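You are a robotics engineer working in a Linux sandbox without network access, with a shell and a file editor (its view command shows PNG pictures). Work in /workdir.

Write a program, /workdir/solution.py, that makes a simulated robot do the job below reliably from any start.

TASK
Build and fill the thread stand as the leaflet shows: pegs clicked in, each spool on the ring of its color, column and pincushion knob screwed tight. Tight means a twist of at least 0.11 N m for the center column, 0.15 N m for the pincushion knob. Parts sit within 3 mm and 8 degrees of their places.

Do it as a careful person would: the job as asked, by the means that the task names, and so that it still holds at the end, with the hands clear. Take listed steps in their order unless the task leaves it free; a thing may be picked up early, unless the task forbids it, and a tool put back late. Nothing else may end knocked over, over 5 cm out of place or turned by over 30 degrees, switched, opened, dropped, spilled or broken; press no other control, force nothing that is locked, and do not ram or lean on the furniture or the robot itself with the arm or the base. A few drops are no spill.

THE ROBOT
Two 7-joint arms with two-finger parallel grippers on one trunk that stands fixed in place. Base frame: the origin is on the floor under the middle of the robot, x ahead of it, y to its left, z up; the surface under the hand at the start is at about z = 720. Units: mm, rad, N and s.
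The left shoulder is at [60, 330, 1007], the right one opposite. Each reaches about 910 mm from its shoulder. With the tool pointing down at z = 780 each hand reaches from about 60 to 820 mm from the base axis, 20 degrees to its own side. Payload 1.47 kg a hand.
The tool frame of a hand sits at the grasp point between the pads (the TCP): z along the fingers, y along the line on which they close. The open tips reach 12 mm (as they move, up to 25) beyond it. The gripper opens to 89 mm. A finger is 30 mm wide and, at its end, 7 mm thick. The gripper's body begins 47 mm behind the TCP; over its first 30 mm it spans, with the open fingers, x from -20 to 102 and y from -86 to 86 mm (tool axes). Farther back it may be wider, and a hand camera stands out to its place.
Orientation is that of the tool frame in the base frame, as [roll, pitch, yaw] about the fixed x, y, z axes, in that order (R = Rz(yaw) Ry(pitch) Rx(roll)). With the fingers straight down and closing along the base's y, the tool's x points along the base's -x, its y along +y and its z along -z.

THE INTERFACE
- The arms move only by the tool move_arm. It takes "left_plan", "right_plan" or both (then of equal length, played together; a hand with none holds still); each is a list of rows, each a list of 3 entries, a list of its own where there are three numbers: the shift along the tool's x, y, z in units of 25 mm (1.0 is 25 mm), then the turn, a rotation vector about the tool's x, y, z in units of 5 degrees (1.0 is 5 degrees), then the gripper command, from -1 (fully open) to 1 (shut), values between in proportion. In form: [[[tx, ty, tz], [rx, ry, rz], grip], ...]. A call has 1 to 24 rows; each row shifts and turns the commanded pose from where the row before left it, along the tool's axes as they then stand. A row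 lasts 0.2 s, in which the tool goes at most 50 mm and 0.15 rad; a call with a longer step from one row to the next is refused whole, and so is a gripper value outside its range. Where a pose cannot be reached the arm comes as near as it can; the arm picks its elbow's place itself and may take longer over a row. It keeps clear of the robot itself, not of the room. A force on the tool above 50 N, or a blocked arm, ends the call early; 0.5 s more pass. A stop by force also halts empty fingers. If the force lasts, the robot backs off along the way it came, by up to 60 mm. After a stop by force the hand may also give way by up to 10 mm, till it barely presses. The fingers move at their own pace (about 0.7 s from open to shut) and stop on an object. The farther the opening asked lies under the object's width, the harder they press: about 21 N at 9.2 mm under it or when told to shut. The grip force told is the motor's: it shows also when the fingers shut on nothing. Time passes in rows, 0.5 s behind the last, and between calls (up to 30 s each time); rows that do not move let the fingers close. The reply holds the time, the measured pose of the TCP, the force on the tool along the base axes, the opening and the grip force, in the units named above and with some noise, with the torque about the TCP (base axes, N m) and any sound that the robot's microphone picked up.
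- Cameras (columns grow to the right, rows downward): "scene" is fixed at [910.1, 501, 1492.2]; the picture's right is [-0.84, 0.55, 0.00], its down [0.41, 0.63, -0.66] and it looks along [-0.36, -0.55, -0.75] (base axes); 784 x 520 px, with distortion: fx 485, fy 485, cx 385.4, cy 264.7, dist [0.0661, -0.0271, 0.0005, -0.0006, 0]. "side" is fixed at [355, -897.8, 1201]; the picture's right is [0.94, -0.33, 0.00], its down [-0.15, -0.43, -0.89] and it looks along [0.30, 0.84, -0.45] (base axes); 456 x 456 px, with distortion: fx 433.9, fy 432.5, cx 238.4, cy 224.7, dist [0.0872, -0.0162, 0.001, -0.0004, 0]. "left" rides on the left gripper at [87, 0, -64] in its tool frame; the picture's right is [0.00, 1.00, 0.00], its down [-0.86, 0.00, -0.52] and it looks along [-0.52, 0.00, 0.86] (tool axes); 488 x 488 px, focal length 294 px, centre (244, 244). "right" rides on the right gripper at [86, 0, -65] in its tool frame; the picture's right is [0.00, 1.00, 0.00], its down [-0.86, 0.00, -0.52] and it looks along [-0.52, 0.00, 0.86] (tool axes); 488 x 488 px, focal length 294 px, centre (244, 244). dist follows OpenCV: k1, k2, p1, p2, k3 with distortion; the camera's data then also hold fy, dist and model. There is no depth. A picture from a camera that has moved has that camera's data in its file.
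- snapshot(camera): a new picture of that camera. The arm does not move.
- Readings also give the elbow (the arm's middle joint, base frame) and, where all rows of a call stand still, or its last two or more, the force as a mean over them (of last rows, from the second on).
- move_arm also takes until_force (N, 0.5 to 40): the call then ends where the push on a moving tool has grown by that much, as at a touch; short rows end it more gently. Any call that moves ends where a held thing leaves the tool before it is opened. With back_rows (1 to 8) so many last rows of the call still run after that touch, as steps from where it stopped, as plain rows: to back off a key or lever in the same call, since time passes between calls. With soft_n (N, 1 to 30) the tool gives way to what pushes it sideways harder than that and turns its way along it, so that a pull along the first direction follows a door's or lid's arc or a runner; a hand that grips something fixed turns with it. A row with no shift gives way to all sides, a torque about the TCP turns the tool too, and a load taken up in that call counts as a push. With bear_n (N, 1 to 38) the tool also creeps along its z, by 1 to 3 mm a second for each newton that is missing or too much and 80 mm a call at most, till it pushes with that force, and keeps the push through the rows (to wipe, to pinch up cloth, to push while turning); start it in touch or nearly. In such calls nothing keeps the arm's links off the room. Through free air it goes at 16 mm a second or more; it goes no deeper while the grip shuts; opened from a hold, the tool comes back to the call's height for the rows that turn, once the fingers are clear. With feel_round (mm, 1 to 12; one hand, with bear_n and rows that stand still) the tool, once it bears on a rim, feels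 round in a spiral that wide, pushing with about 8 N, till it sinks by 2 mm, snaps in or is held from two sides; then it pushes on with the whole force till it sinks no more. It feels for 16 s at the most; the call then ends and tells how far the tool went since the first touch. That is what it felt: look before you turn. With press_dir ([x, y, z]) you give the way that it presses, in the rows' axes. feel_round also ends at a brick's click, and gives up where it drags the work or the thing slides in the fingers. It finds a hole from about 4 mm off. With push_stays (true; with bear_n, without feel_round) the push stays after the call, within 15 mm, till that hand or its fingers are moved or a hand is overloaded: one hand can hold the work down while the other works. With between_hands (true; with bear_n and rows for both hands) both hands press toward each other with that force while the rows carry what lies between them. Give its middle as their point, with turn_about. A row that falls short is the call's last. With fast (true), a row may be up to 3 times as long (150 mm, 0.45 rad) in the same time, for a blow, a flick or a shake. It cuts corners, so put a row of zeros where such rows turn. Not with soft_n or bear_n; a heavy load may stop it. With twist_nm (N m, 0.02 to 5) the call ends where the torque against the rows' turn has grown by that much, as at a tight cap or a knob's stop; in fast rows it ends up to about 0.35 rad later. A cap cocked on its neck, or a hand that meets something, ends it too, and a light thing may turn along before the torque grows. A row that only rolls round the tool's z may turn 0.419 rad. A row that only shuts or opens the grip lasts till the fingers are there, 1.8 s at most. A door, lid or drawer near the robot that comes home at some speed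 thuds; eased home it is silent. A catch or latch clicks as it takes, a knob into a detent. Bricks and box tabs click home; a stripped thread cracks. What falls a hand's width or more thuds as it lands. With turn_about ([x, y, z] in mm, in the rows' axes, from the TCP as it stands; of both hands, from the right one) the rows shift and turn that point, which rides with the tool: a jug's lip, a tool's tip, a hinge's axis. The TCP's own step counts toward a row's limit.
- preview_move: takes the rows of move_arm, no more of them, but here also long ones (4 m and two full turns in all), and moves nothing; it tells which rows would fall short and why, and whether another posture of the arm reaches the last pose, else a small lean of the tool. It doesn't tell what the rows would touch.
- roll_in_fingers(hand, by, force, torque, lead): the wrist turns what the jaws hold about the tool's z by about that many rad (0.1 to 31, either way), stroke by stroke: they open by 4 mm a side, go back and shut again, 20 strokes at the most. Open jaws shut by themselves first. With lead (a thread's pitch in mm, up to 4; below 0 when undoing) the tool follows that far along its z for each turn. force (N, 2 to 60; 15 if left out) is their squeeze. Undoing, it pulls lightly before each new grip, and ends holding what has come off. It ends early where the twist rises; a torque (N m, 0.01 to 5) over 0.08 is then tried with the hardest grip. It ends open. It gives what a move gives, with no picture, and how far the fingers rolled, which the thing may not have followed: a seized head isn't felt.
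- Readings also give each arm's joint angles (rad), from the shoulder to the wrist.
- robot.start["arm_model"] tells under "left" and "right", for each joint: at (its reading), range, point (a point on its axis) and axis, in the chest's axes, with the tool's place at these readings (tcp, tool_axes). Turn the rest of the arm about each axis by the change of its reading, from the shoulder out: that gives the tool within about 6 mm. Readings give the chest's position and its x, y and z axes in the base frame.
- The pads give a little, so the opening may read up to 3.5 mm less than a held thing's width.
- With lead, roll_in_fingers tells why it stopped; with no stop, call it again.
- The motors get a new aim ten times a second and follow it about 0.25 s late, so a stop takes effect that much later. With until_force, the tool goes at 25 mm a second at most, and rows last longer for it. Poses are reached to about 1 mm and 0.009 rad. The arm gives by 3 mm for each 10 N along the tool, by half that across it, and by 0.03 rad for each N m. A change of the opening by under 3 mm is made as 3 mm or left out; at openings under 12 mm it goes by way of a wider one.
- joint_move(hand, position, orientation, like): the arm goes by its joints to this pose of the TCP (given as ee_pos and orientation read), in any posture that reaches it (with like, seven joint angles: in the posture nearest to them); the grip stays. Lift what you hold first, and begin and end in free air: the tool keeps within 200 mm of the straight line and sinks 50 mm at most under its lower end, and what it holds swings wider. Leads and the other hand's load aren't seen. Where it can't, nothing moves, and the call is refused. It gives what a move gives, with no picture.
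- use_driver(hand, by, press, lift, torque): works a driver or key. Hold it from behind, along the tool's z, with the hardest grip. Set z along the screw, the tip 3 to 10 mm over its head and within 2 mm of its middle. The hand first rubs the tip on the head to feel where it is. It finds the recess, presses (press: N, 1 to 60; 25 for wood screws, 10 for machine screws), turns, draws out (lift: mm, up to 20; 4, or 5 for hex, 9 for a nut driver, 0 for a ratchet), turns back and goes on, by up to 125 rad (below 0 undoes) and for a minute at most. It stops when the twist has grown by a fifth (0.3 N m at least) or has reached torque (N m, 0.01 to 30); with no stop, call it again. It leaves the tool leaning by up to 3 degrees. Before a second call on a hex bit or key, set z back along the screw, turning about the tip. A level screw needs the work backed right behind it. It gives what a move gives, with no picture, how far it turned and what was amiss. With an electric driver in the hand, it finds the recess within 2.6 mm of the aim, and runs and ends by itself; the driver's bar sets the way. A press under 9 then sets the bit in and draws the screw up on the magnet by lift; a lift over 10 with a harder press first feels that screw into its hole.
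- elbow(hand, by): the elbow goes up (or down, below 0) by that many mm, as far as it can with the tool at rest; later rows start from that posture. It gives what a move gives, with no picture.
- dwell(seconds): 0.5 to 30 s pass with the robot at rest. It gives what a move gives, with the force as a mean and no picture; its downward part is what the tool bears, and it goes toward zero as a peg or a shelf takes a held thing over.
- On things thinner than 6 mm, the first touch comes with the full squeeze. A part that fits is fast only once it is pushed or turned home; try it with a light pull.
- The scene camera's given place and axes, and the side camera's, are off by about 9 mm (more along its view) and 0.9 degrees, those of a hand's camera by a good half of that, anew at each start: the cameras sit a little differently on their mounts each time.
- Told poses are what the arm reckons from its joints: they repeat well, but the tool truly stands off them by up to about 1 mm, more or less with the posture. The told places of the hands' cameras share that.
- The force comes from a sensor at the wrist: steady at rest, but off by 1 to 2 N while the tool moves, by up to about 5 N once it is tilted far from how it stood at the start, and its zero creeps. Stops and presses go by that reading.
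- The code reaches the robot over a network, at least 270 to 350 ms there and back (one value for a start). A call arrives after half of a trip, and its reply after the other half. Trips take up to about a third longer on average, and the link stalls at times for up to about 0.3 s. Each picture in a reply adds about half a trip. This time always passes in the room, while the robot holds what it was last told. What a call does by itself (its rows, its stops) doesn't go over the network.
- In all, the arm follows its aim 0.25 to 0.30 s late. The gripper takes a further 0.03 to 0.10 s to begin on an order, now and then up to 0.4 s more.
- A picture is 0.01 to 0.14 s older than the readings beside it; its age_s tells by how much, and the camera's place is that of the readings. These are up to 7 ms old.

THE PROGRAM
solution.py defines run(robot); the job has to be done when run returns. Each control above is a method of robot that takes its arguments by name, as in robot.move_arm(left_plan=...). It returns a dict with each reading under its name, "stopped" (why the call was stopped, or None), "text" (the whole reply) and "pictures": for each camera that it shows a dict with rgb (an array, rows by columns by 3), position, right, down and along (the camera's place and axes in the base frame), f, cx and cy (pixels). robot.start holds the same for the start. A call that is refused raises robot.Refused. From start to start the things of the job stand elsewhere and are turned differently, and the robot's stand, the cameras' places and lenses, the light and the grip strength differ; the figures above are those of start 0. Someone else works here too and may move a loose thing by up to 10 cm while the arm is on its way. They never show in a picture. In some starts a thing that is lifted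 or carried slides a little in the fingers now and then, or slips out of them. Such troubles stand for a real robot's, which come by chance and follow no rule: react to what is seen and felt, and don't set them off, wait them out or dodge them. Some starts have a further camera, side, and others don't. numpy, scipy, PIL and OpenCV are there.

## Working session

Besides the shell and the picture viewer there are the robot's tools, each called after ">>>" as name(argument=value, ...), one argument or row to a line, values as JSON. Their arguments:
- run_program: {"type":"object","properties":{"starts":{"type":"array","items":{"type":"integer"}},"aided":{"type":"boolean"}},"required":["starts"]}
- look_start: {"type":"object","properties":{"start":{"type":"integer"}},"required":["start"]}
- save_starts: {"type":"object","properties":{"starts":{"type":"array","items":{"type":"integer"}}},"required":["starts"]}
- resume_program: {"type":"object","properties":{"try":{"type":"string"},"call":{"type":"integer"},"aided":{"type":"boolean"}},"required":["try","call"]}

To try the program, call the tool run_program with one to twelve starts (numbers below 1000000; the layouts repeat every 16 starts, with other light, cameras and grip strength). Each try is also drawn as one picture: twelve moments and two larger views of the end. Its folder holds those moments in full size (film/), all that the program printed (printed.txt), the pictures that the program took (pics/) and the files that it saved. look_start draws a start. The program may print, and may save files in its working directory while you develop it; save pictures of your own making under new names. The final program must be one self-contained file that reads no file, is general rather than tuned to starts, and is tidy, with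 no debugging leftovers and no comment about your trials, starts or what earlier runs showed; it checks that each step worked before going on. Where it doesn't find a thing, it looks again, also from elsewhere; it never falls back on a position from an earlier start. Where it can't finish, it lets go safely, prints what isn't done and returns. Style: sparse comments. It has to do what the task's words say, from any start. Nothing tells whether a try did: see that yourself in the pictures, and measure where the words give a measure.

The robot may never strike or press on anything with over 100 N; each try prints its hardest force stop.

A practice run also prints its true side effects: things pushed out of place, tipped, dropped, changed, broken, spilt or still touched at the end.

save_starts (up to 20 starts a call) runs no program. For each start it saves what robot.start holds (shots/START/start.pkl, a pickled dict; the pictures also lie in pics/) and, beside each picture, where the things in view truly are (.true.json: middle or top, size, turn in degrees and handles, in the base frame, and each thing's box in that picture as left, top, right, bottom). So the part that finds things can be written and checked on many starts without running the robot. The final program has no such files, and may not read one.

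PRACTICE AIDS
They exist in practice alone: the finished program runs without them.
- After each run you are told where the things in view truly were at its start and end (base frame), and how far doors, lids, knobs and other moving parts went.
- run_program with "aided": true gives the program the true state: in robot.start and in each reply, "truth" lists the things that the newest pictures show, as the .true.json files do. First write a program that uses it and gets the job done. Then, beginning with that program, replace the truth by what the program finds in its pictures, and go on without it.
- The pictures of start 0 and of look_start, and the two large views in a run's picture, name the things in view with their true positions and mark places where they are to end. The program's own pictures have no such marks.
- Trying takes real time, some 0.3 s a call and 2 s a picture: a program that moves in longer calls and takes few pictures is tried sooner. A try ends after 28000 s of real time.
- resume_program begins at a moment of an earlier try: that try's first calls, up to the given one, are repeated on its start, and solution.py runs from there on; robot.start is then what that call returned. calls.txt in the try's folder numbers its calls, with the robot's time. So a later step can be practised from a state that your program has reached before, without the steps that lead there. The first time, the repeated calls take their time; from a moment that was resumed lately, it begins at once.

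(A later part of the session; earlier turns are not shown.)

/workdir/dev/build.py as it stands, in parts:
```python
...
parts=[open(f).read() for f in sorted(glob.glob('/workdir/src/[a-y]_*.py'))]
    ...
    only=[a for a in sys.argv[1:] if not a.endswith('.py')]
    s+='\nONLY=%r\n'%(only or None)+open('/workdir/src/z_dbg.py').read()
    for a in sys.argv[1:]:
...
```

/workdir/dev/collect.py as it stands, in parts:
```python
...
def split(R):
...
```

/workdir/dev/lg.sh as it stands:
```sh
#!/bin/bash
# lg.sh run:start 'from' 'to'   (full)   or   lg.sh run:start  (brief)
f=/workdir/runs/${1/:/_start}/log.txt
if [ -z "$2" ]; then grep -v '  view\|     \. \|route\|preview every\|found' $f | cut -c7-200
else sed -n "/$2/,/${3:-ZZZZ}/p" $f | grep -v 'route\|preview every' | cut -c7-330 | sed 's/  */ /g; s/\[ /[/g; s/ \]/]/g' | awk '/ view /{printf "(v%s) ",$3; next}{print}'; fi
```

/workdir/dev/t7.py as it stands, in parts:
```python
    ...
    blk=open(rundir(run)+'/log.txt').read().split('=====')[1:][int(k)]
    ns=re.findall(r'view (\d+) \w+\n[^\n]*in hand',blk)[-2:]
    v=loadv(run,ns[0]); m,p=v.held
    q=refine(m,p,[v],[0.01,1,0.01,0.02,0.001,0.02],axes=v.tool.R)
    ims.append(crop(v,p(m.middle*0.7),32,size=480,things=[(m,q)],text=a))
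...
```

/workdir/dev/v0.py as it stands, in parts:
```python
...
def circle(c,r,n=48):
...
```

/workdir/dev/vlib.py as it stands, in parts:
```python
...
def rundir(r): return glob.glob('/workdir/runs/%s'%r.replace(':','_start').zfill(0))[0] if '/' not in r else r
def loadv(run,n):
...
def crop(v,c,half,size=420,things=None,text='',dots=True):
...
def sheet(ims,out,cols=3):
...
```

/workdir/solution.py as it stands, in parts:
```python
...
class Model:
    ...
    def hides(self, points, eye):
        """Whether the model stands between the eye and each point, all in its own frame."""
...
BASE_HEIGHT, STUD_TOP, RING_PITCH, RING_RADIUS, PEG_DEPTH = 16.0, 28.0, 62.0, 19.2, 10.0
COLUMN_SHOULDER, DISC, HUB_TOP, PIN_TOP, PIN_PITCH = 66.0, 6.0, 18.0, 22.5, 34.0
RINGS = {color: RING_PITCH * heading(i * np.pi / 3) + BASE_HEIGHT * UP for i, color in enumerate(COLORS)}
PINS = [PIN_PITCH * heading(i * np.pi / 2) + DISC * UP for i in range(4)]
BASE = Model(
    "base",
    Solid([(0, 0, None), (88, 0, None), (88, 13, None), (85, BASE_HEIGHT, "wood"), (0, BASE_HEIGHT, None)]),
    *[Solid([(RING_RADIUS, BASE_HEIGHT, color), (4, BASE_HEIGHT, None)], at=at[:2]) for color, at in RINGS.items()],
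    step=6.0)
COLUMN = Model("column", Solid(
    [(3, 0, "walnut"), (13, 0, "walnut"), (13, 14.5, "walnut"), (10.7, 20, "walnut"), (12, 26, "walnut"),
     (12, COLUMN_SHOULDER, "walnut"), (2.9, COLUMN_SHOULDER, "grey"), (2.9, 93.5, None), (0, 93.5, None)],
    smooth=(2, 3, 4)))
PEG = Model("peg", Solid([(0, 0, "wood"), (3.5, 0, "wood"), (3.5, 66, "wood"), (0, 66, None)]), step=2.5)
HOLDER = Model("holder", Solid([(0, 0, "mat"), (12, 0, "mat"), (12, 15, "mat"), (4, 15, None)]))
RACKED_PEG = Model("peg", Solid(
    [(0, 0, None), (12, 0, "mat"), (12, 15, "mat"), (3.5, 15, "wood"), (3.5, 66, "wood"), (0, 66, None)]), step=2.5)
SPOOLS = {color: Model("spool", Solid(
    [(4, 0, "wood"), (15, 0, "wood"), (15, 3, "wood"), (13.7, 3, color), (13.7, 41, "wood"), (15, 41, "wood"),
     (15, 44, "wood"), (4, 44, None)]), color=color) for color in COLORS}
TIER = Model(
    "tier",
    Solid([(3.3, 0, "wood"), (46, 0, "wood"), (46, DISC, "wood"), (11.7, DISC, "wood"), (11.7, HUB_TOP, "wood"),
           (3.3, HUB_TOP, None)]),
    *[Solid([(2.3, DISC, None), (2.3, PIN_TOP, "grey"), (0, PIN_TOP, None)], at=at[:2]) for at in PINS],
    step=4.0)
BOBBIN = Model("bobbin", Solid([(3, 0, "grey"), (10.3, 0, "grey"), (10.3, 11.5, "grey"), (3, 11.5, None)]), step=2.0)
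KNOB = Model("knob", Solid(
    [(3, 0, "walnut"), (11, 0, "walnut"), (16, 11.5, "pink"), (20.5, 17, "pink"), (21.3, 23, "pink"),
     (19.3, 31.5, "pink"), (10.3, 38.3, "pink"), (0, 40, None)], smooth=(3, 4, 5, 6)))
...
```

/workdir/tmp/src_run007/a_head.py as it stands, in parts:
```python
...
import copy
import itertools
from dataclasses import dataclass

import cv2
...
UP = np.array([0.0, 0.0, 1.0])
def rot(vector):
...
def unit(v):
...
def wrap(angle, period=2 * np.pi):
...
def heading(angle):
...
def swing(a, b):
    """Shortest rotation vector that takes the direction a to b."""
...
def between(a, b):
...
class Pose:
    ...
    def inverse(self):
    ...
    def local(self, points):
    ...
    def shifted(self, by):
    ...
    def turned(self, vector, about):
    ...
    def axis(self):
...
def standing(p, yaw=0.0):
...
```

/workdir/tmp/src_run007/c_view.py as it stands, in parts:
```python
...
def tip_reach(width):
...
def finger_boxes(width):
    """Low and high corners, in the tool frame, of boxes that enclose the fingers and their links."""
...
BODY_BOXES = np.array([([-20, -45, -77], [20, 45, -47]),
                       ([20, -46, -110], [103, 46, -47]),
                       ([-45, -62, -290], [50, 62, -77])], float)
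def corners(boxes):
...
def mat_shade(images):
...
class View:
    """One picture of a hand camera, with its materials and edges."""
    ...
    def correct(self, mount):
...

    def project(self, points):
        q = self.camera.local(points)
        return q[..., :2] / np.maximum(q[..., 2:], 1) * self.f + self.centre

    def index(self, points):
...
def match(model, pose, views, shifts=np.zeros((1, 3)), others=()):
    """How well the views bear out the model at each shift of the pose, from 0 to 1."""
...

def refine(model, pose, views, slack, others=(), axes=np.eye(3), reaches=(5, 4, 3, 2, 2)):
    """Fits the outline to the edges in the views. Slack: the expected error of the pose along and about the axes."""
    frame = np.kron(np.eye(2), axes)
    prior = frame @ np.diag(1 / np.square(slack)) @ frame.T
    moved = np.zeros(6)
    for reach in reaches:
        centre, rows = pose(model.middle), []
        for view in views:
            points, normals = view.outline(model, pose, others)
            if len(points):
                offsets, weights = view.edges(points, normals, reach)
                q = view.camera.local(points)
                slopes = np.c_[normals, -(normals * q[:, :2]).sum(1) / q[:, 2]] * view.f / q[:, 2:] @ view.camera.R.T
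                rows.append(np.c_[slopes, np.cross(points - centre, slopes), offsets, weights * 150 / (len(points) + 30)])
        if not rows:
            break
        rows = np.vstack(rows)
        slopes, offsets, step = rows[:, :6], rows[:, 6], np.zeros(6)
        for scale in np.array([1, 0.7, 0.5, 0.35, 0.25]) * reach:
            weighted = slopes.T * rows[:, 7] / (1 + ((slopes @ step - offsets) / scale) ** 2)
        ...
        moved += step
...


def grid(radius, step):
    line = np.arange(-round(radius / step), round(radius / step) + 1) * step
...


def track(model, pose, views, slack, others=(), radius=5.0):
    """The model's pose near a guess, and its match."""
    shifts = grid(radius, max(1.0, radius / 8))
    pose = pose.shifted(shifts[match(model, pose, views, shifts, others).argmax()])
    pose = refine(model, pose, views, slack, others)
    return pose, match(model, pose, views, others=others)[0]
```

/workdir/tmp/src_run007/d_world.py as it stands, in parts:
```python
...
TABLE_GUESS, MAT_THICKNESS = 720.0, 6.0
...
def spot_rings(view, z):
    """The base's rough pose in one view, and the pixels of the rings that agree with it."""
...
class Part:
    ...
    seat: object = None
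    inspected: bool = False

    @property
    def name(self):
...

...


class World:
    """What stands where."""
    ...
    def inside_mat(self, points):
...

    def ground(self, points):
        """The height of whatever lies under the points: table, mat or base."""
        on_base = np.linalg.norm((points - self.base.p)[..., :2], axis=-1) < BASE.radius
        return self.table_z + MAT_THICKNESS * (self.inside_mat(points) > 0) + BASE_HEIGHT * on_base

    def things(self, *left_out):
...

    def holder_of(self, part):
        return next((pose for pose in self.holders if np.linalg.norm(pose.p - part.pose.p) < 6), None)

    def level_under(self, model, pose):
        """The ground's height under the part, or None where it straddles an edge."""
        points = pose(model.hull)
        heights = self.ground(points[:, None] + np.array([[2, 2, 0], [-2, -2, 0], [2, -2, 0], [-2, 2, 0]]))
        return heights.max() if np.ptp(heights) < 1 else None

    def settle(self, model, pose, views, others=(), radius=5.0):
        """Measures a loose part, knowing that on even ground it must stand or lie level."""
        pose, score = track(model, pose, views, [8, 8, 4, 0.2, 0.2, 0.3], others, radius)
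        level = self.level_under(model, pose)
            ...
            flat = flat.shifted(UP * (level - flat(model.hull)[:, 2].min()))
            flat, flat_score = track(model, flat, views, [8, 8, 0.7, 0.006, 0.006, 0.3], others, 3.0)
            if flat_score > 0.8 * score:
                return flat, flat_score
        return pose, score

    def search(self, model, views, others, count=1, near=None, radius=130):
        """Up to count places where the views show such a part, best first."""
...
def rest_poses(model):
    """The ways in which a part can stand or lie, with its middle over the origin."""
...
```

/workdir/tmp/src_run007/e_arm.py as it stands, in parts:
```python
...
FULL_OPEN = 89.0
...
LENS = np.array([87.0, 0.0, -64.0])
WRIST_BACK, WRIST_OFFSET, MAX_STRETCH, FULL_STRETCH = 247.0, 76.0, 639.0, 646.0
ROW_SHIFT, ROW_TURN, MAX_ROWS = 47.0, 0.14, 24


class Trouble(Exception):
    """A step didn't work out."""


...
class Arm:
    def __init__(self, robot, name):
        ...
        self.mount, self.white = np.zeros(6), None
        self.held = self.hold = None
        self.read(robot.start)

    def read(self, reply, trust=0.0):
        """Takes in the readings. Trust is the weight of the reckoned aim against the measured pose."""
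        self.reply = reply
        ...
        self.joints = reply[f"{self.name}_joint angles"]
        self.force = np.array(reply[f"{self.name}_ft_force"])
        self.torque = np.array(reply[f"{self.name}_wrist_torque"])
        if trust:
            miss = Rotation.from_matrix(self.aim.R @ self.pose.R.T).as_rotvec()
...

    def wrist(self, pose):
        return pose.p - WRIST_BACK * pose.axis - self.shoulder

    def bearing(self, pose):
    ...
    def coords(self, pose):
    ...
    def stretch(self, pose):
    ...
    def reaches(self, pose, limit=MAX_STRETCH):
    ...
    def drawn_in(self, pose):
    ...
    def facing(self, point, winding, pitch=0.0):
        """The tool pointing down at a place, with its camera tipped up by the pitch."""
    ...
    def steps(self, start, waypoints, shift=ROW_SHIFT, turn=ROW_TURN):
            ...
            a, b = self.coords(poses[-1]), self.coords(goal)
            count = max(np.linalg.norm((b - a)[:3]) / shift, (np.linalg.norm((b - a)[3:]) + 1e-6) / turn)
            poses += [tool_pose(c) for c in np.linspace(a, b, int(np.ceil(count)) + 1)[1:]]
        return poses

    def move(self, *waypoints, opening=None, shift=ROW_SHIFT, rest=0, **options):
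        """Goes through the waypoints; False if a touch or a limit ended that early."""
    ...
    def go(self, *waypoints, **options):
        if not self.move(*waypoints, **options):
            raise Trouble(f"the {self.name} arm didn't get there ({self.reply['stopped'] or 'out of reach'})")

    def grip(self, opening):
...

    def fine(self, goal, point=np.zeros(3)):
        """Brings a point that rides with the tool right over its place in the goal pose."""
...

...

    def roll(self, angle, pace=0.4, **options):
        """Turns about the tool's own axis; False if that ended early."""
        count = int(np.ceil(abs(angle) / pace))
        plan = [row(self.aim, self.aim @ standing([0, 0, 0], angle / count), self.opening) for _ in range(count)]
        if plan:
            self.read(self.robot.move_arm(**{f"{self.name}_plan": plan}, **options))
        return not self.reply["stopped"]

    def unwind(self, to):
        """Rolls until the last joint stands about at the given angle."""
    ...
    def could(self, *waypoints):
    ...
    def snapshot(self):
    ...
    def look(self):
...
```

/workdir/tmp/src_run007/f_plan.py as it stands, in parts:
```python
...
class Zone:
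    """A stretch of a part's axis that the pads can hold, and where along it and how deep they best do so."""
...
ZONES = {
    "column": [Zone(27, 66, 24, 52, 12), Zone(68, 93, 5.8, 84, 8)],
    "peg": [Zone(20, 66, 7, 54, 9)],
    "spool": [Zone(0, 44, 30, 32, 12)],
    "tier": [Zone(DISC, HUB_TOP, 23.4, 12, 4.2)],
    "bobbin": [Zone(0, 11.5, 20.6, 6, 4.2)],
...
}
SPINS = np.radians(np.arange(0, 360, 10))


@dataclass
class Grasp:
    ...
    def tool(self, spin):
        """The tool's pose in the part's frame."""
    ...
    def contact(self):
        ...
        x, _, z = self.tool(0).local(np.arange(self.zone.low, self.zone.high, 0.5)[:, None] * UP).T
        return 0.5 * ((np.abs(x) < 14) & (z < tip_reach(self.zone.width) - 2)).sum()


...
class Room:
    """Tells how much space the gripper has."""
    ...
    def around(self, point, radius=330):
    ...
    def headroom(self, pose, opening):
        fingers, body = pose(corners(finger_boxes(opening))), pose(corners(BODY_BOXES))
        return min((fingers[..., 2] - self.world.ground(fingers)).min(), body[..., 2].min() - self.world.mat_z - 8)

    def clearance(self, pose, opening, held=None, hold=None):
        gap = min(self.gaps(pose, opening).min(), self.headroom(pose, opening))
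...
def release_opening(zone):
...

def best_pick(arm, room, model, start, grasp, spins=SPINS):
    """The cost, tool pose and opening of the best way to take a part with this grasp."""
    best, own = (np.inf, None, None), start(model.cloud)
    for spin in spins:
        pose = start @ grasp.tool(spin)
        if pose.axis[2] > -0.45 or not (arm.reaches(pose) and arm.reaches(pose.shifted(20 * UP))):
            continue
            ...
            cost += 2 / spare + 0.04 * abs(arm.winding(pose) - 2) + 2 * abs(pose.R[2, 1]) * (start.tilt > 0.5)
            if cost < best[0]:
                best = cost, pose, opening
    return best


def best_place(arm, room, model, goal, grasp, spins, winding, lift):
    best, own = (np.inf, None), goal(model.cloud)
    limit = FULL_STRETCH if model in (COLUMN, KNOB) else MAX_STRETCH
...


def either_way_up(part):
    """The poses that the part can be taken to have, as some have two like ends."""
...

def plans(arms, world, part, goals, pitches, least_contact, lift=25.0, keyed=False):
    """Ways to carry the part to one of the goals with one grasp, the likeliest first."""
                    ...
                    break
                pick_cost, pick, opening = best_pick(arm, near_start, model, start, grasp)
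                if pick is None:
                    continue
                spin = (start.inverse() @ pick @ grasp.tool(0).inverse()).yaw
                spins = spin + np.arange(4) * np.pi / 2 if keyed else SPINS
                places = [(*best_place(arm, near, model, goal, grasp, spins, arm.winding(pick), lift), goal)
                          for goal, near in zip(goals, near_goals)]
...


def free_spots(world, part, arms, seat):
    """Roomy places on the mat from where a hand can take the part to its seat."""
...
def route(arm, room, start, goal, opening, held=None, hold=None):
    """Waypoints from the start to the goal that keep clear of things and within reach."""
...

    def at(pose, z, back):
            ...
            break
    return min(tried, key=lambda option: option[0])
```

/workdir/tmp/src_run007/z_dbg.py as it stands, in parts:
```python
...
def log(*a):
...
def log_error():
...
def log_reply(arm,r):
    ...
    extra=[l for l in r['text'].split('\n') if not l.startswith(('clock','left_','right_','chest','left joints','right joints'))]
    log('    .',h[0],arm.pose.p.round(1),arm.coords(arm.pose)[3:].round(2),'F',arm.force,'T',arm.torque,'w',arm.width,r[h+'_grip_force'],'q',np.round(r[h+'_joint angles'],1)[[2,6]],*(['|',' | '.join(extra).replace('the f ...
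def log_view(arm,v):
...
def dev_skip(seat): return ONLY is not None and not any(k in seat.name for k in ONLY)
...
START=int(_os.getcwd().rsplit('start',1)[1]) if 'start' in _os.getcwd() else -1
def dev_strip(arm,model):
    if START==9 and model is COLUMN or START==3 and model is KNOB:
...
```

```bash
cd /workdir; cat > dev/t6.py <<'E'
import sys,re; sys.path.insert(0,'dev')
from vlib import *
for run in sys.argv[1:]:
    L=open(rundir(run)+'/log.txt').read().split('=====')[1:]
    for blk in L[7:]:
        name=blk.split('\n')[0].strip()
        ns=re.findall(r'view (\d+) \w+\n[^\n]*in hand',blk)[-2:]
        if len(ns)<2: continue
        V=[loadv(run,n) for n in ns]; out=''
        for v in V:
            m,p=v.held
            q=refine(m,p,[v],[3,1,3,0.02,0.02,0.02],axes=v.tool.R,reaches=(6,5,4,3,2,2))
            out+=' hand %s ax %s %.2f'%((v.tool.local(q(m.middle))-v.tool.local(p(m.middle))).round(1),((q.axis-p.axis)@v.tool.R)[:2].round(3),match(m,q,[v])[0])
        g=re.findall(r'gripped.*',blk)[-1]
        print(name[-12:].ljust(12),V[0].d['hand'][0],out.replace('[ ','[').replace('  ',' '),g[8:35])
E
python3 dev/t6.py 007:14 007:9; dev/lg.sh 007:9 '= red spool' 'in hand' | tail -n +8 | cut -c1-150
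```

```text
yellow spool l  hand [-1.8 0.3 -0.3] ax [0.004 0.001] 0.75 hand [-1.6 0.2 -0.3] ax [0.008 -0.004] 0.72 29.5 [ 1.51 -1.27 12.83] [ 
orange spool r  hand [-0.2 1.  0.1] ax [0.001 0.006] 0.78 hand [-1.8 0.9 0.9] ax [0.019 0.014] 0.71 29.5 [ 0.33 -0.39 13.38] [-
red spool    r  hand [0. -0.8 0.6] ax [0.006 0.001] 0.67 hand [-0.1 -1.  0.7] ax [-0.001 0.007] 0.44 29.5 [-0.76  0.12 13.03] [ 
purple spool r  hand [-0.6 -0.8 0.4] ax [0.007 0.  ] 0.63 hand [0.2 -1.  0.5] ax [0.006 0.002] 0.51 29.9 [ 0.41  0.11 13.11] [ 
blue spool   r  hand [-0.  0.3 0.5] ax [0.006 -0.005] 0.60 hand [-2.7 0.2 1.8] ax [0.028 -0.005] 0.52 29.2 [ 0.63 -0.08 13.73] [-
green spool  r  hand [-0.  0.9 0.4] ax [0.006 -0.004] 0.77 hand [-1.7 0.7 1.8] ax [0.028 0.001] 0.74 29.5 [-0.25 -0.21 12.64] [-
yellow spool l  hand [1.1 0.5 -1.1] ax [-0.022 -0.001] 0.62 hand [-0.6 0.2 -0.1] ax [-0.002 -0.003] 0.70 30.0 [ 0.08 -0.3  12.61] [ 
orange spool r  hand [-1.3 0.1 0.3] ax [0.012 -0.001] 0.69 hand [-1. -0.2 0.5] ax [0.017 0.001] 0.61 29.2 [ 0.17  0.35 12.62] [-
red spool    r  hand [-2.3 0.  0.4] ax [0.007 -0.002] 0.67 hand [-0.9 -1. -0.7] ax [0.012 -0.001] 0.43 30.0 [ 0.15 -0.25 13.91] [ 
purple spool l  hand [-0.1 0.4 0.8] ax [0.01 0. ] 0.53 hand [-1.5 0.6 0.9] ax [0.023 0.011] 0.54 29.6 [ 0.26  0.19 13.52] [-
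blue spool   r  hand [-1.9 -0.3 0.3] ax [0.028 -0.008] 0.59 hand [-1.7 -0.4 0.9] ax [0.027 -0.011] 0.68 29.6 [ 0.05  0.24 12.81] [-
green spool  r  hand [-0.8 0.8 -0. ] ax [0.011 -0.002] 0.74 hand [-3.  0.1 0.7] ax [0.029 0.014] 0.72 30.0 [ 0.48 -0.08 13.62] [ 
bobbin tier  l  hand [0.3 0.5 -0.9] ax [-0.001 -0.005] 0.67 hand [0.7 0.5 -1.1] ax [-0.002 -0.005] 0.62 24.2 [-3.09 -0.21 21.81] [ 
 676] . r [597.3 -202.5 771.5] [-3.13 -0. -0.] F [0.8 0.6 0.1] T [-0.08 0.13 0.] w 43.7 0.1 q [-0.2 0.1]
 677] . r [597.5 -202.6 771.7] [-3.14 -0. 0.] F [0.7 0.4 0.3] T [-0.06 0.15 0.] w 30.0 21.9 q [-0.2 0.1]
 677] gripped 30.0 [0.15 -0.25 13.91] [0.002 0.002 -1.]
 678] . r [597. -202.4 795.2] [-3.14 -0. 0.] F [0.8 0.6 -0.4] T [-0.08 0.14 0.01] w 30.0 21.6 q [-0.3 0.1]
 682] . r [613. -50.2 853.] [-1.43 0.06 0.04] F [0.8 0.3 -0.2] T [-0.03 0.13 0.01] w 30.0 22.1 q [0.1 -1.3]
(v78)  682] in hand red spool foot [-2.33 0.03 0.4] axis [0.002 0. 0.] [0.43] [0.69]
```

```bash
cd /workdir; cat > dev/t9.py <<'E'
import sys,re; sys.path.insert(0,'dev')
from vlib import *
ims=[]
for run,ns in (('007:9',(76,77,78)),):
    V=[loadv(run,n) for n in ns]
    m,h=V[2].held
    p=[q for mm,q in V[1].things if mm is m][0]
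    for v in V:
        q=h if v is V[2] else p
        f=refine(m,q,[v],[3,3,0.01,0.001,0.001,0.02]); g=refine(m,q,[v],[3,3,3,0.001,0.001,0.02])
        print(v.n,q.p.round(1),((f.p-q.p)@v.tool.R).round(2),((g.p-q.p)@v.tool.R).round(2),v.tool.local(q.p).round(1),v.d['mount'].round(3))
        im=crop(v,q(m.middle),40,size=500,things=[(m,q)])
        u=v.project(q(m.middle)); k=250/(40*294/np.linalg.norm(v.camera.p-q(m.middle)))
        for c in corners(finger_boxes(v.width))[[0,4]].reshape(-1,3):
            cv2.circle(im,tuple(((v.project(v.tool(c))-u)*k+250).round().astype(int).tolist()),2,(0,0,255),-1)
        ims.append(im)
sheet(ims,'tmp/v.png',3)
E
python3 dev/t9.py; dev/lg.sh 007:9 '= red spool' 'in hand' | head -8 | cut -c1-150
```

```text
76 [ 597.7 -202.4  726. ] [-0.01  0.    0.  ] [-0.01  0.    0.06] [75.7 -1.3 92.9] [ 2.003 -4.94   2.52  -0.01   0.002 -0.009]
77 [ 597.7 -202.4  726. ] [0.19 0.06 0.  ] [-0.48  0.03  0.78] [ 0.1 -0.4 80.9] [ 2.003 -4.94   2.52  -0.01   0.002 -0.009]
78 [611.1 -47.3 807.2] [-1.65  0.12 -0.11] [-2.36  0.08  0.53] [ 0.1 -0.  45.9] [ 2.003 -4.94   2.52  -0.01   0.002 -0.009]
 664] ===== red spool
 664] plan red spool right final pitch 0 w 30 depth 12.0 open 44 [597.49 -202.63 770.71 -3.14 -0. -0.] [599.09 27.18 785.84 -0.13 -0.02 0.06]
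 669] . r [522. -203.7 818.9] [-3.14 -0. -0.] F [0.7 0.6 0.] T [-0.07 0.11 0.] w 59.7 0.1 q [-0.2 0.2]
(v76)  669] measure red spool [597.7 -202.36 747.97] moved [0.17 0.33 0.3] tilt 0.0 0.87 0.87
 671] . r [597.8 -202.5 806.9] [-3.13 -0. 0.] F [0.8 0.4 -0.2] T [-0.05 0.14 0.01] w 59.7 0.1 q [-0.3 0.1]
(v77)  671] measure red spool [597.63 -202.37 747.79] moved [-0.07 -0. -0.17] tilt 0.1 0.85 0.82
 674] . r [598. -202.4 800.9] [-3.13 -0. -0.] F [0.9 0.4 0.] T [-0.06 0.15 0.] w 43.7 0.0 q [-0.3 0.1]
 676] . r [597.3 -202.5 771.5] [-3.13 -0. -0.] F [0.8 0.6 0.1] T [-0.08 0.13 0.] w 43.7 0.1 q [-0.2 0.1]
```

View /workdir/tmp/v.png

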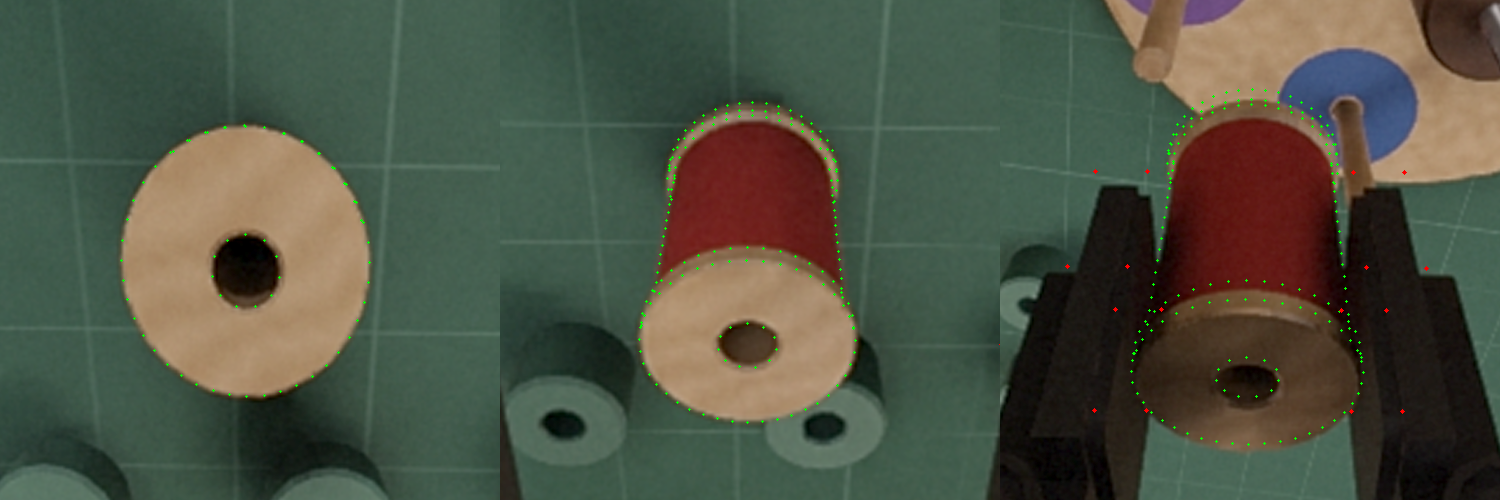

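```bash
cd /workdir; cat runs/00[67]*/log.txt | grep '  \. ' | grep '|' | sed 's/^[^|]*|//' | sed 's/[-0-9.]\+/N/g' | sort | uniq -c | sort -rn | cut -c1-330 | head -30
```

```text
     49  stopped in row N (right hand): TOUCH
     15  stopped in row N (left hand): TOUCH
      8  the right tool went since the first touch: [N, N, N] | stopped in row N (right hand): it sank and bears again, or is held from two sides; the commanded pose is now the measured one
      5  the right tool went since the first touch: [N, N, N] | heard: snap | stopped in row N (right hand): it sank and bears again, or is held from two sides; the commanded pose is now the measured one
      5  fingers rolled: N | strokes: N
      4  stopped in row N (right hand): the force on the tool changed by as much as was asked; the commanded pose now lies on the row's line, as far along as the tool got
      4  heard: snap
      4  fingers rolled: N | strokes: N | stopped: the twist at the wrist rose to the torque asked for
      3  the right tool went since the first touch: [N, N, N]
      3  stopped in row N (right hand): the torque grew by the amount asked; the commanded pose is now the measured one
      2  the left tool went since the first touch: [N, N, N] | stopped in row N (left hand): it sank and bears again, or is held from two sides; the commanded pose is now the measured one
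      2  right hand out of reach, approached as far as the arm can: row N (row N: joint N at its end (N is at the shoulder); short by N mm and N rad)
      2  left hand out of reach, approached as far as the arm can: row N (row N: joint N at its end (N is at the shoulder); short by N mm and N rad)
      1  the right tool went since the first touch: [N, N, N] | heard: snap
```

```bash
cd /workdir; dev/lg.sh 007:14 'carrier base' '= peg at yellow' | head -22 | cut -c1-210; dev/lg.sh 007:14 '= blue spool' 'placed' | tail -n 16 | cut -c1-200
```

```text
 135] carrier base [645.49 -65.68 725.1] 0.19 30.0 0.71
 138] . r [645.2 -66.3 825.7] [-2.8 -0. -0.] F [0. -0.2 -0.6] T [0.03 -0.01 -0.01] w 23.0 27.8 q [0.2 0.2]
(v25)  138] in hand column foot [-1.6 0.88 -0.34] axis [0.008 0.005 0.] [0.25] [0.57]
 140] . r [645.2 -66.1 821.9] [-2.79 0. -0.] F [-0.3 -0.1 -0.6] T [0.02 -0.05 -0.01] w 23.0 27.6 q [0.2 0.2]
 140] at [0.32 -0.16 15.53] [-0.3 -0.1 -0.6]
 140] at [0.32 -0.16 15.53] [-0.3 -0.1 -0.6]
 142] . r [645.7 -65.5 810.6] [-2.79 0. -0.] F [-0.5 0.4 0.7] T [-0.03 -0.08 0.01] w 23.0 28.1 q [0.2 0.2] | stopped in row 5 (right hand): TOUCH
 142] at [0.82 0.44 4.23] [-0.5 0.4 0.7]
 203] . r [645.9 -65.1 806.6] [0.51 -0.01 0.01] F [-0.4 0.1 -0.2] T [-0.02 -0.06 0.] w 34.9 0.0 q [-0.4 2.9] | fingers rolled: 18.675 | strokes: 7
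 203] at [-0.66 -0.07 0.24] [-0.4 0.1 -0.2]
 239] . r [644.9 -65.4 805.4] [-4.75 -0. 0.01] F [0. -0.1 0.] T [0.01 0. 0.] w 34.9 0.0 q [-0.2 1.9] | fingers rolled: 5.393 | strokes: 4 | stopped: the twist at the wrist rose to the torque asked for
 239] at [-1.08 -0.16 -0.97] [0. -0.1 0.]
 242] . r [644.2 -64.8 806.] [-1.33 -0. 0.01] F [0.3 0.2 -0.3] T [-0.03 0.03 -0.01] w 34.9 0.1 q [0.4 -1.2]
 243] . r [644.6 -65.3 806.1] [-1.34 -0. 0.01] F [0.4 0.1 -0.1] T [0. -0.07 -0.01] w 23.0 27.5 q [0.4 -1.2]
 244] . r [644.7 -65.3 806.1] [-1.34 0. 0.01] F [-7.2 -3.9 12.5] T [-0.04 -0.03 -0.01] w 23.0 27.9 q [0.4 -1.2]
 249] . r [644.6 -64.9 804.8] [-1.75 0. 0.] F [-0.5 0.1 0.4] T [-0.02 -0.03 -0.19] w 23.0 27.9 q [0.3 -0.8] | stopped in row 9 (right hand): the torque grew by the amount asked; the commanded pose is now the me
 249] at [-0.85 1.13 -1.58] [-0.5 0.1 0.4]
 250] . r [644.6 -64.9 804.8] [-1.75 0. 0.] F [-0.2 0.1 -0.4] T [-0.02 -0.03 -0.01] w 30.2 0.1 q [0.3 -0.8]
 252] . r [644.8 -64.4 868.7] [-1.75 0. 0.] F [-0.3 0. -0.7] T [-0.01 -0.05 -0.01] w 31.0 0.0 q [0.3 -0.8]
 253] . r [633.1 -139.7 896.3] [-1.75 0. 0.] F [-0.2 0. -0.1] T [0. -0.04 -0.02] w 59.8 0.0 q [0.3 -0.9]
(v26)  256] . r [645.8 -65. 897.2] [-1.75 -0.25 0.05] F [-0.2 0. -0.3] T [-0.02 -0.04 0.] w 59.8 0.1 q [0.3 -0.8]
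(v27)  256] carrier base [645.07 -66.29 725.34] 0.5 17.0 0.74
(v95)  811] in hand blue spool foot [-0.55 0.39 0.31] axis [0.006 -0.008 0.] [0.58] [0.62]
 813] . r [628.3 -132.2 845.6] [-4.26 0. 0.] F [0.7 0.1 -0.1] T [-0.03 0.1 -0.02] w 29.2 27.9 q [-0.1 1.4]
 813] at [-0.12 -0.19 59.19] [0.7 0.1 -0.1]
 813] at [-0.12 -0.19 59.19] [0.7 0.1 -0.1]
 814] . r [629.3 -131.9 840.8] [-4.26 0. -0.] F [0.4 0.2 0.8] T [-0.03 0.05 -0.02] w 29.2 27.8 q [-0.1 1.4] | stopped in row 4 (right hand): TOUCH
 814] at [1.09 0.21 54.39] [0.4 0.2 0.8]
 832] . r [629.2 -128.4 840.1] [-4.26 0.01 -0.] F [0. 0.1 8.8] T [0. 0.08 -0.01] w 29.2 28.1 q [-0.1 1.4] | the right tool went since the first touch: [-0.3, 3.0, -0.4]
 832] at [0.99 3.91 53.69] [0. 0.1 8.8]
 832] at [0.99 3.91 53.69] [0. 0.1 8.8]
 834] . r [628.9 -128.4 840.1] [-4.26 0.01 -0.] F [0.7 -0.2 6.2] T [0.01 0.05 -0.02] w 29.2 28.0 q [-0.1 1.4]
 834] at [0.71 3.77 53.69] [0.7 -0.2 6.2]
 835] . r [628.7 -128.7 840.1] [-4.26 0.01 -0.] F [0.4 0. 0.1] T [-0.02 0.05 -0.02] w 36.4 0.2 q [-0.1 1.4]
 837] . r [626.6 -129.1 869.7] [-4.26 0. 0.] F [0.4 0.2 0.1] T [-0.04 0.04 -0.02] w 36.4 0.0 q [-0.1 1.4]
 839] . r [563.5 -95.8 844.9] [-3.66 -0. 0.] F [0.6 0.1 -0.2] T [-0.03 0.08 -0.01] w 59.8 0.1 q [-0. 0.9]
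(v96)  841] . r [628.8 -133.4 845.8] [-3.66 0.12 0.22] F [0.3 -0.2 0.1] T [-0.01 0.03 0.] w 59.8 0.1 q [0. 0.7]
(v97)  841] placed blue spool [1.38 -1.13 -0.89] 2.1 0.0 0.22
```

```bash
cd /workdir; python3 - <<'E'
def sub(f,*pairs):
    s=open(f).read()
    for a,b in zip(pairs[::2],pairs[1::2]):
        assert s.count(a)==1,(f,a,s.count(a))
        s=s.replace(a,b)
    open(f,'w').write(s)

sub('src/c_view.py',
'''    def project(self, points):
''','''    def from_tool(self):
        """The same view with the tool's frame in place of the base frame."""
        view = copy.copy(self)
        view.camera = self.tool.inverse() @ self.camera
        return view

    def project(self, points):
''',
'''def refine(model, pose, views, slack, others=(), axes=np.eye(3), reaches=(5, 4, 3, 2, 2)):
    """Fits the outline to the edges in the views. Slack: the expected error of the pose along and about the axes."""
    frame = np.kron(np.eye(2), axes)
    prior = frame @ np.diag(1 / np.square(slack)) @ frame.T
    moved = np.zeros(6)
    for reach in reaches:
''','''def refine(model, pose, views, slack, others=()):
    """Fits the outline to the edges in the views. Slack: the expected error of the pose along and about the axes."""
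    prior, moved = np.diag(1 / np.square(slack)), np.zeros(6)
    for reach in (5, 4, 3, 2, 2):
''',
'''def track(model, pose, views, slack, others=(), radius=5.0):
    """The model's pose near a guess, and its match."""
    shifts = grid(radius, max(1.0, radius / 8))
    pose = pose.shifted(shifts[match(model, pose, views, shifts, others).argmax()])
    pose = refine(model, pose, views, slack, others)
''','''def track(model, pose, views, slack, others, shifts, turns=(0,)):
    """The model's pose among the shifts and turns of a guess, and its match."""
    poses = [pose.turned(UP * turn, pose.p) for turn in turns]
    scores = np.array([match(model, turned, views, shifts, others) for turned in poses])
    turn, shift = np.unravel_index(scores.argmax(), scores.shape)
    pose = refine(model, poses[turn].shifted(shifts[shift]), views, slack, others)
''',
'def grid(radius, step):','def grid(radius, step=1.0):')

sub('src/d_world.py',
'''    inspected: bool = False
''','''    inspected: bool = False
    misses: tuple = ()
''',
'''    def ground(self, points):
        """The height of whatever lies under the points: table, mat or base."""
        on_base = np.linalg.norm((points - self.base.p)[..., :2], axis=-1) < BASE.radius
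        return self.table_z + MAT_THICKNESS * (self.inside_mat(points) > 0) + BASE_HEIGHT * on_base
''','''    def ground(self, points, margin=0.0):
        """The height of whatever lies under the points: table, mat or base."""
        on_base = np.linalg.norm((points - self.base.p)[..., :2], axis=-1) < BASE.radius + margin
        return self.table_z + MAT_THICKNESS * (self.inside_mat(points) > -margin) + BASE_HEIGHT * on_base
''',
'''    def holder_of(self, part):
        return next((pose for pose in self.holders if np.linalg.norm(pose.p - part.pose.p) < 6), None)

    def level_under(self, model, pose):
        """The ground's height under the part, or None where it straddles an edge."""
        points = pose(model.hull)
        heights = self.ground(points[:, None] + np.array([[2, 2, 0], [-2, -2, 0], [2, -2, 0], [-2, 2, 0]]))
        return heights.max() if np.ptp(heights) < 1 else None
''','''    def holder_of(self, pose):
        return next((holder for holder in self.holders if np.linalg.norm(holder.p - pose.p) < 6), None)

    def empty_holders(self):
        taken = [self.holder_of(part.pose) for part in self.parts if part.pose]
        return [holder for holder in self.holders if not any(holder is other for other in taken)]

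    def move_base(self, pose):
        for part in self.parts:
            if part.seat:
                part.pose = pose @ self.base.inverse() @ part.pose
        self.base = pose

    def level_under(self, model, pose):
        """The height of the ground that bears the part, or None where it may tip over an edge."""
        level = self.ground(pose(model.hull), 2).max()
        return level if self.ground(pose(model.points.mean(0)), -3) > level - 1 else None
''',
'[8, 8, 4, 0.2, 0.2, 0.3], others, radius)','[8, 8, 4, 0.2, 0.2, 0.3], others, grid(radius))',
'[8, 8, 0.7, 0.006, 0.006, 0.3], others, 3.0)','[8, 8, 0.3, 0.003, 0.003, 0.3], others, grid(3))',
'''        return pose, score

    def search(''','''        return pose, score

    def search(''')

sub('src/e_arm.py',
'''ROW_SHIFT, ROW_TURN, MAX_ROWS = 47.0, 0.14, 24


class Trouble(Exception):
    """A step didn't work out."""
''','''ROW_SHIFT, ROW_TURN, MAX_ROWS = 47.0, 0.145, 24
SAG, SPREAD = 0.9, 0.3  # mm that the outstretched arm gives upward and outward for each newton of push


class Setback(Exception):
    """Something didn't work out, but can be tried again."""


class Trouble(Exception):
    """The job can't go on."""
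''',
'''        self.held = self.hold = None
        self.read(robot.start)
''','''        self.held = self.hold = None
        self.clicks = 0
        self.read(robot.start)
        self.tare()
''',
'''        self.force = np.array(reply[f"{self.name}_ft_force"])
        self.torque = np.array(reply[f"{self.name}_wrist_torque"])
''','''        self.strain = np.array([reply[f"{self.name}_ft_force"][2], reply[f"{self.name}_wrist_torque"][2]])
        self.clicks += bool(re.search("heard:.*(snap|click)", reply.get("text", "")))
''',
'''    def wrist(self, pose):
''','''    def tare(self):
        self.zero = self.strain

    @property
    def load(self):
        return (self.strain - self.zero)[0]

    @property
    def twist(self):
        return (self.strain - self.zero)[1]

    def wrist(self, pose):
''',
'''            count = max(np.linalg.norm((b - a)[:3]) / shift, (np.linalg.norm((b - a)[3:]) + 1e-6) / turn)
''','''            angle = abs(b[3] - a[3]) + np.linalg.norm((b - a)[4:]) + 1e-6
            count = max(np.linalg.norm((b - a)[:3]) / shift, angle / turn)
''',
'''            raise Trouble(f"the {self.name} arm didn't get there ({self.reply['stopped'] or 'out of reach'})")
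''','''            raise Setback(f"the {self.name} arm didn't get there")
''')
s=open('src/e_arm.py').read()
a=s.index('    def fine('); b=s.index('    def roll(')
s=s[:a]+'''    def fine(self, goal):
        """Takes out what is left of the sideways error."""
        for _ in range(2):
            miss = goal.p - self.pose.p
            if np.linalg.norm(miss[:2]) < 0.6:
                break
            self.go(self.aim.shifted(0.6 * miss), rest=1)

    def sink(self, z, pace=3.0):
        """Goes straight down to a height, or till it touches."""
        self.move(self.aim.shifted(UP * (z - self.aim.p[2])), until_force=3, shift=pace)

    def feel(self):
        """Feels round for a hole; True if it found one."""
        self.move(rest=3, bear_n=9, feel_round=3.5, press_dir=(-UP @ self.aim.R).tolist())
        found = "it sank" in self.reply["text"]
        self.ease()
        return found

    def push(self, force, over):
        """Presses down till something clicks or the force is reached, and keeps the tool over the spot."""
        clicks = self.clicks
        for _ in range(4 + int(force / 3)):
            more = min(force - self.load, 4)
            if more < 0.8 or self.clicks > clicks:
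                break
            inward = -0.7 * SPREAD * more * heading(self.bearing(self.pose))
            self.move(self.aim.shifted(inward - SAG * more * UP + 0.7 * (over - self.pose.p) * [1, 1, 0]), rest=1)

    def ease(self):
        """Takes the push off."""
        if self.load > 2:
            self.move(self.aim.shifted(self.load * (SAG * UP + 0.7 * SPREAD * heading(self.bearing(self.pose)))), rest=1)

'''+s[b:]
s=s.replace('''    def roll(self, angle, pace=0.4, **options):
        """Turns about the tool's own axis; False if that ended early."""
''','''    def roll(self, angle, pace=0.4):
        """Turns about the tool's own axis."""
''').replace('''            self.read(self.robot.move_arm(**{f"{self.name}_plan": plan}, **options))
        return not self.reply["stopped"]
''','''            self.read(self.robot.move_arm(**{f"{self.name}_plan": plan}))
''')
open('src/e_arm.py','w').write(s.rstrip('\n')+'\n')
sub('src/a_head.py','import itertools\n','import itertools\nimport re\n')

sub('src/f_plan.py',
'Zone(68, 93, 5.8, 84, 8)','Zone(68, 93, 6, 84, 8)','Zone(DISC, HUB_TOP, 23.4, 12, 4.2)','Zone(DISC, HUB_TOP, 23.8, 12, 4.2)',
'''SPINS = np.radians(np.arange(0, 360, 10))
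''','''SPINS = np.radians(np.arange(0, 360, 10))
BETWEEN_PINS = np.radians([45, 135, 225, 315])
''',
'''(z < tip_reach(self.zone.width) - 2)).sum()''','''(z < tip_reach(self.zone.width) - min(2, self.zone.width / 7))).sum()''',
'''        fingers, body = pose(corners(finger_boxes(opening))), pose(corners(BODY_BOXES))
        return min((fingers[..., 2] - self.world.ground(fingers)).min(), body[..., 2].min() - self.world.mat_z - 8)
''','''        fingers, body = pose(corners(finger_boxes(opening))), pose(corners(BODY_BOXES))
        fingers = np.linspace(fingers[:, :4], fingers[:, 4:], 6)
        return min((fingers[..., 2] - self.world.ground(fingers, 3)).min(), body[..., 2].min() - self.world.mat_z - 8)
''',
'''def best_pick(arm, room, model, start, grasp, spins=SPINS):
    """The cost, tool pose and opening of the best way to take a part with this grasp."""
    best, own = (np.inf, None, None), start(model.cloud)
    for spin in spins:
''','''def spins_for(model):
    return BETWEEN_PINS if model is TIER else SPINS


def best_pick(arm, room, part, start, grasp):
    """The cost, tool pose and opening of the best way to take a part with this grasp."""
    best, own = (np.inf, None, None), start(part.model.cloud)
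    for spin in spins_for(part.model):
''',
'''            if cost < best[0]:
                best = cost, pose, opening
''','''            cost += sum(np.linalg.norm(pose(LENS) - miss(LENS)) < 40 for miss in part.misses)
            if cost < best[0]:
                best = cost, pose, opening
''',
'''def best_place(arm, room, model, goal, grasp, spins, winding, lift):
''','''def best_place(arm, room, model, goal, grasp, winding, lift):
''',
'''    for spin in spins:
        pose = goal @ grasp.tool(spin)
        if abs(pose.R[2, 1]) < 0.1 and pose.axis[2] < -0.1 and''','''    for spin in spins_for(model):
        pose = goal @ grasp.tool(spin)
        if abs(pose.R[2, 1]) < 0.1 and pose.axis[2] < -0.05 and''',
'def plans(arms, world, part, goals, pitches, least_contact, lift=25.0, keyed=False):','def plans(arms, world, part, goals, pitches, least_contact, lift=25.0):',
'best_pick(arm, near_start, model, start, grasp)','best_pick(arm, near_start, part, start, grasp)',
'''                spin = (start.inverse() @ pick @ grasp.tool(0).inverse()).yaw
                spins = spin + np.arange(4) * np.pi / 2 if keyed else SPINS
''','',
'best_place(arm, near, model, goal, grasp, spins, arm.winding(pick), lift)','best_place(arm, near, model, goal, grasp, arm.winding(pick), lift)',
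'''    return min(tried, key=lambda option: option[0])''','''    log("route", round(min(option[0] for option in tried), 1), len(tried), arm.coords(goal).round(2))  # dbg
    return min(tried, key=lambda option: option[0])[1]''')
E
cat > src/g_job.py <<'E'
# ---------------------------------------------------------------- handling loose parts

EASY_POSTURE = [0.3, 0.0, -0.2, 2.0, 0.0, 1.1]
SMALL_PITCHES = [[0], [-5, 5], [-10, 10], [-15, 15], [-21, 21]]
WIDE_PITCHES = [[-28, 28, -36, 36], [-45, 45, 55, 62, 70, 78], [85]]
LYING_PITCHES = [[-90, 90], [-75, 75], [-60, 60], [-45, 45]]


class Handler:
    """Finds parts, picks them up and sets them down, with one arm at work at a time."""

    def __init__(self, robot):
        self.robot = robot
        self.arms = [Arm(robot, "right"), Arm(robot, "left")]
        self.world = self.plan = None

    # ---- moving about

    @staticmethod
    def home(arm):
        return arm.facing([500, 560 * arm.side, 920], 1.5)

    def park(self, arm):
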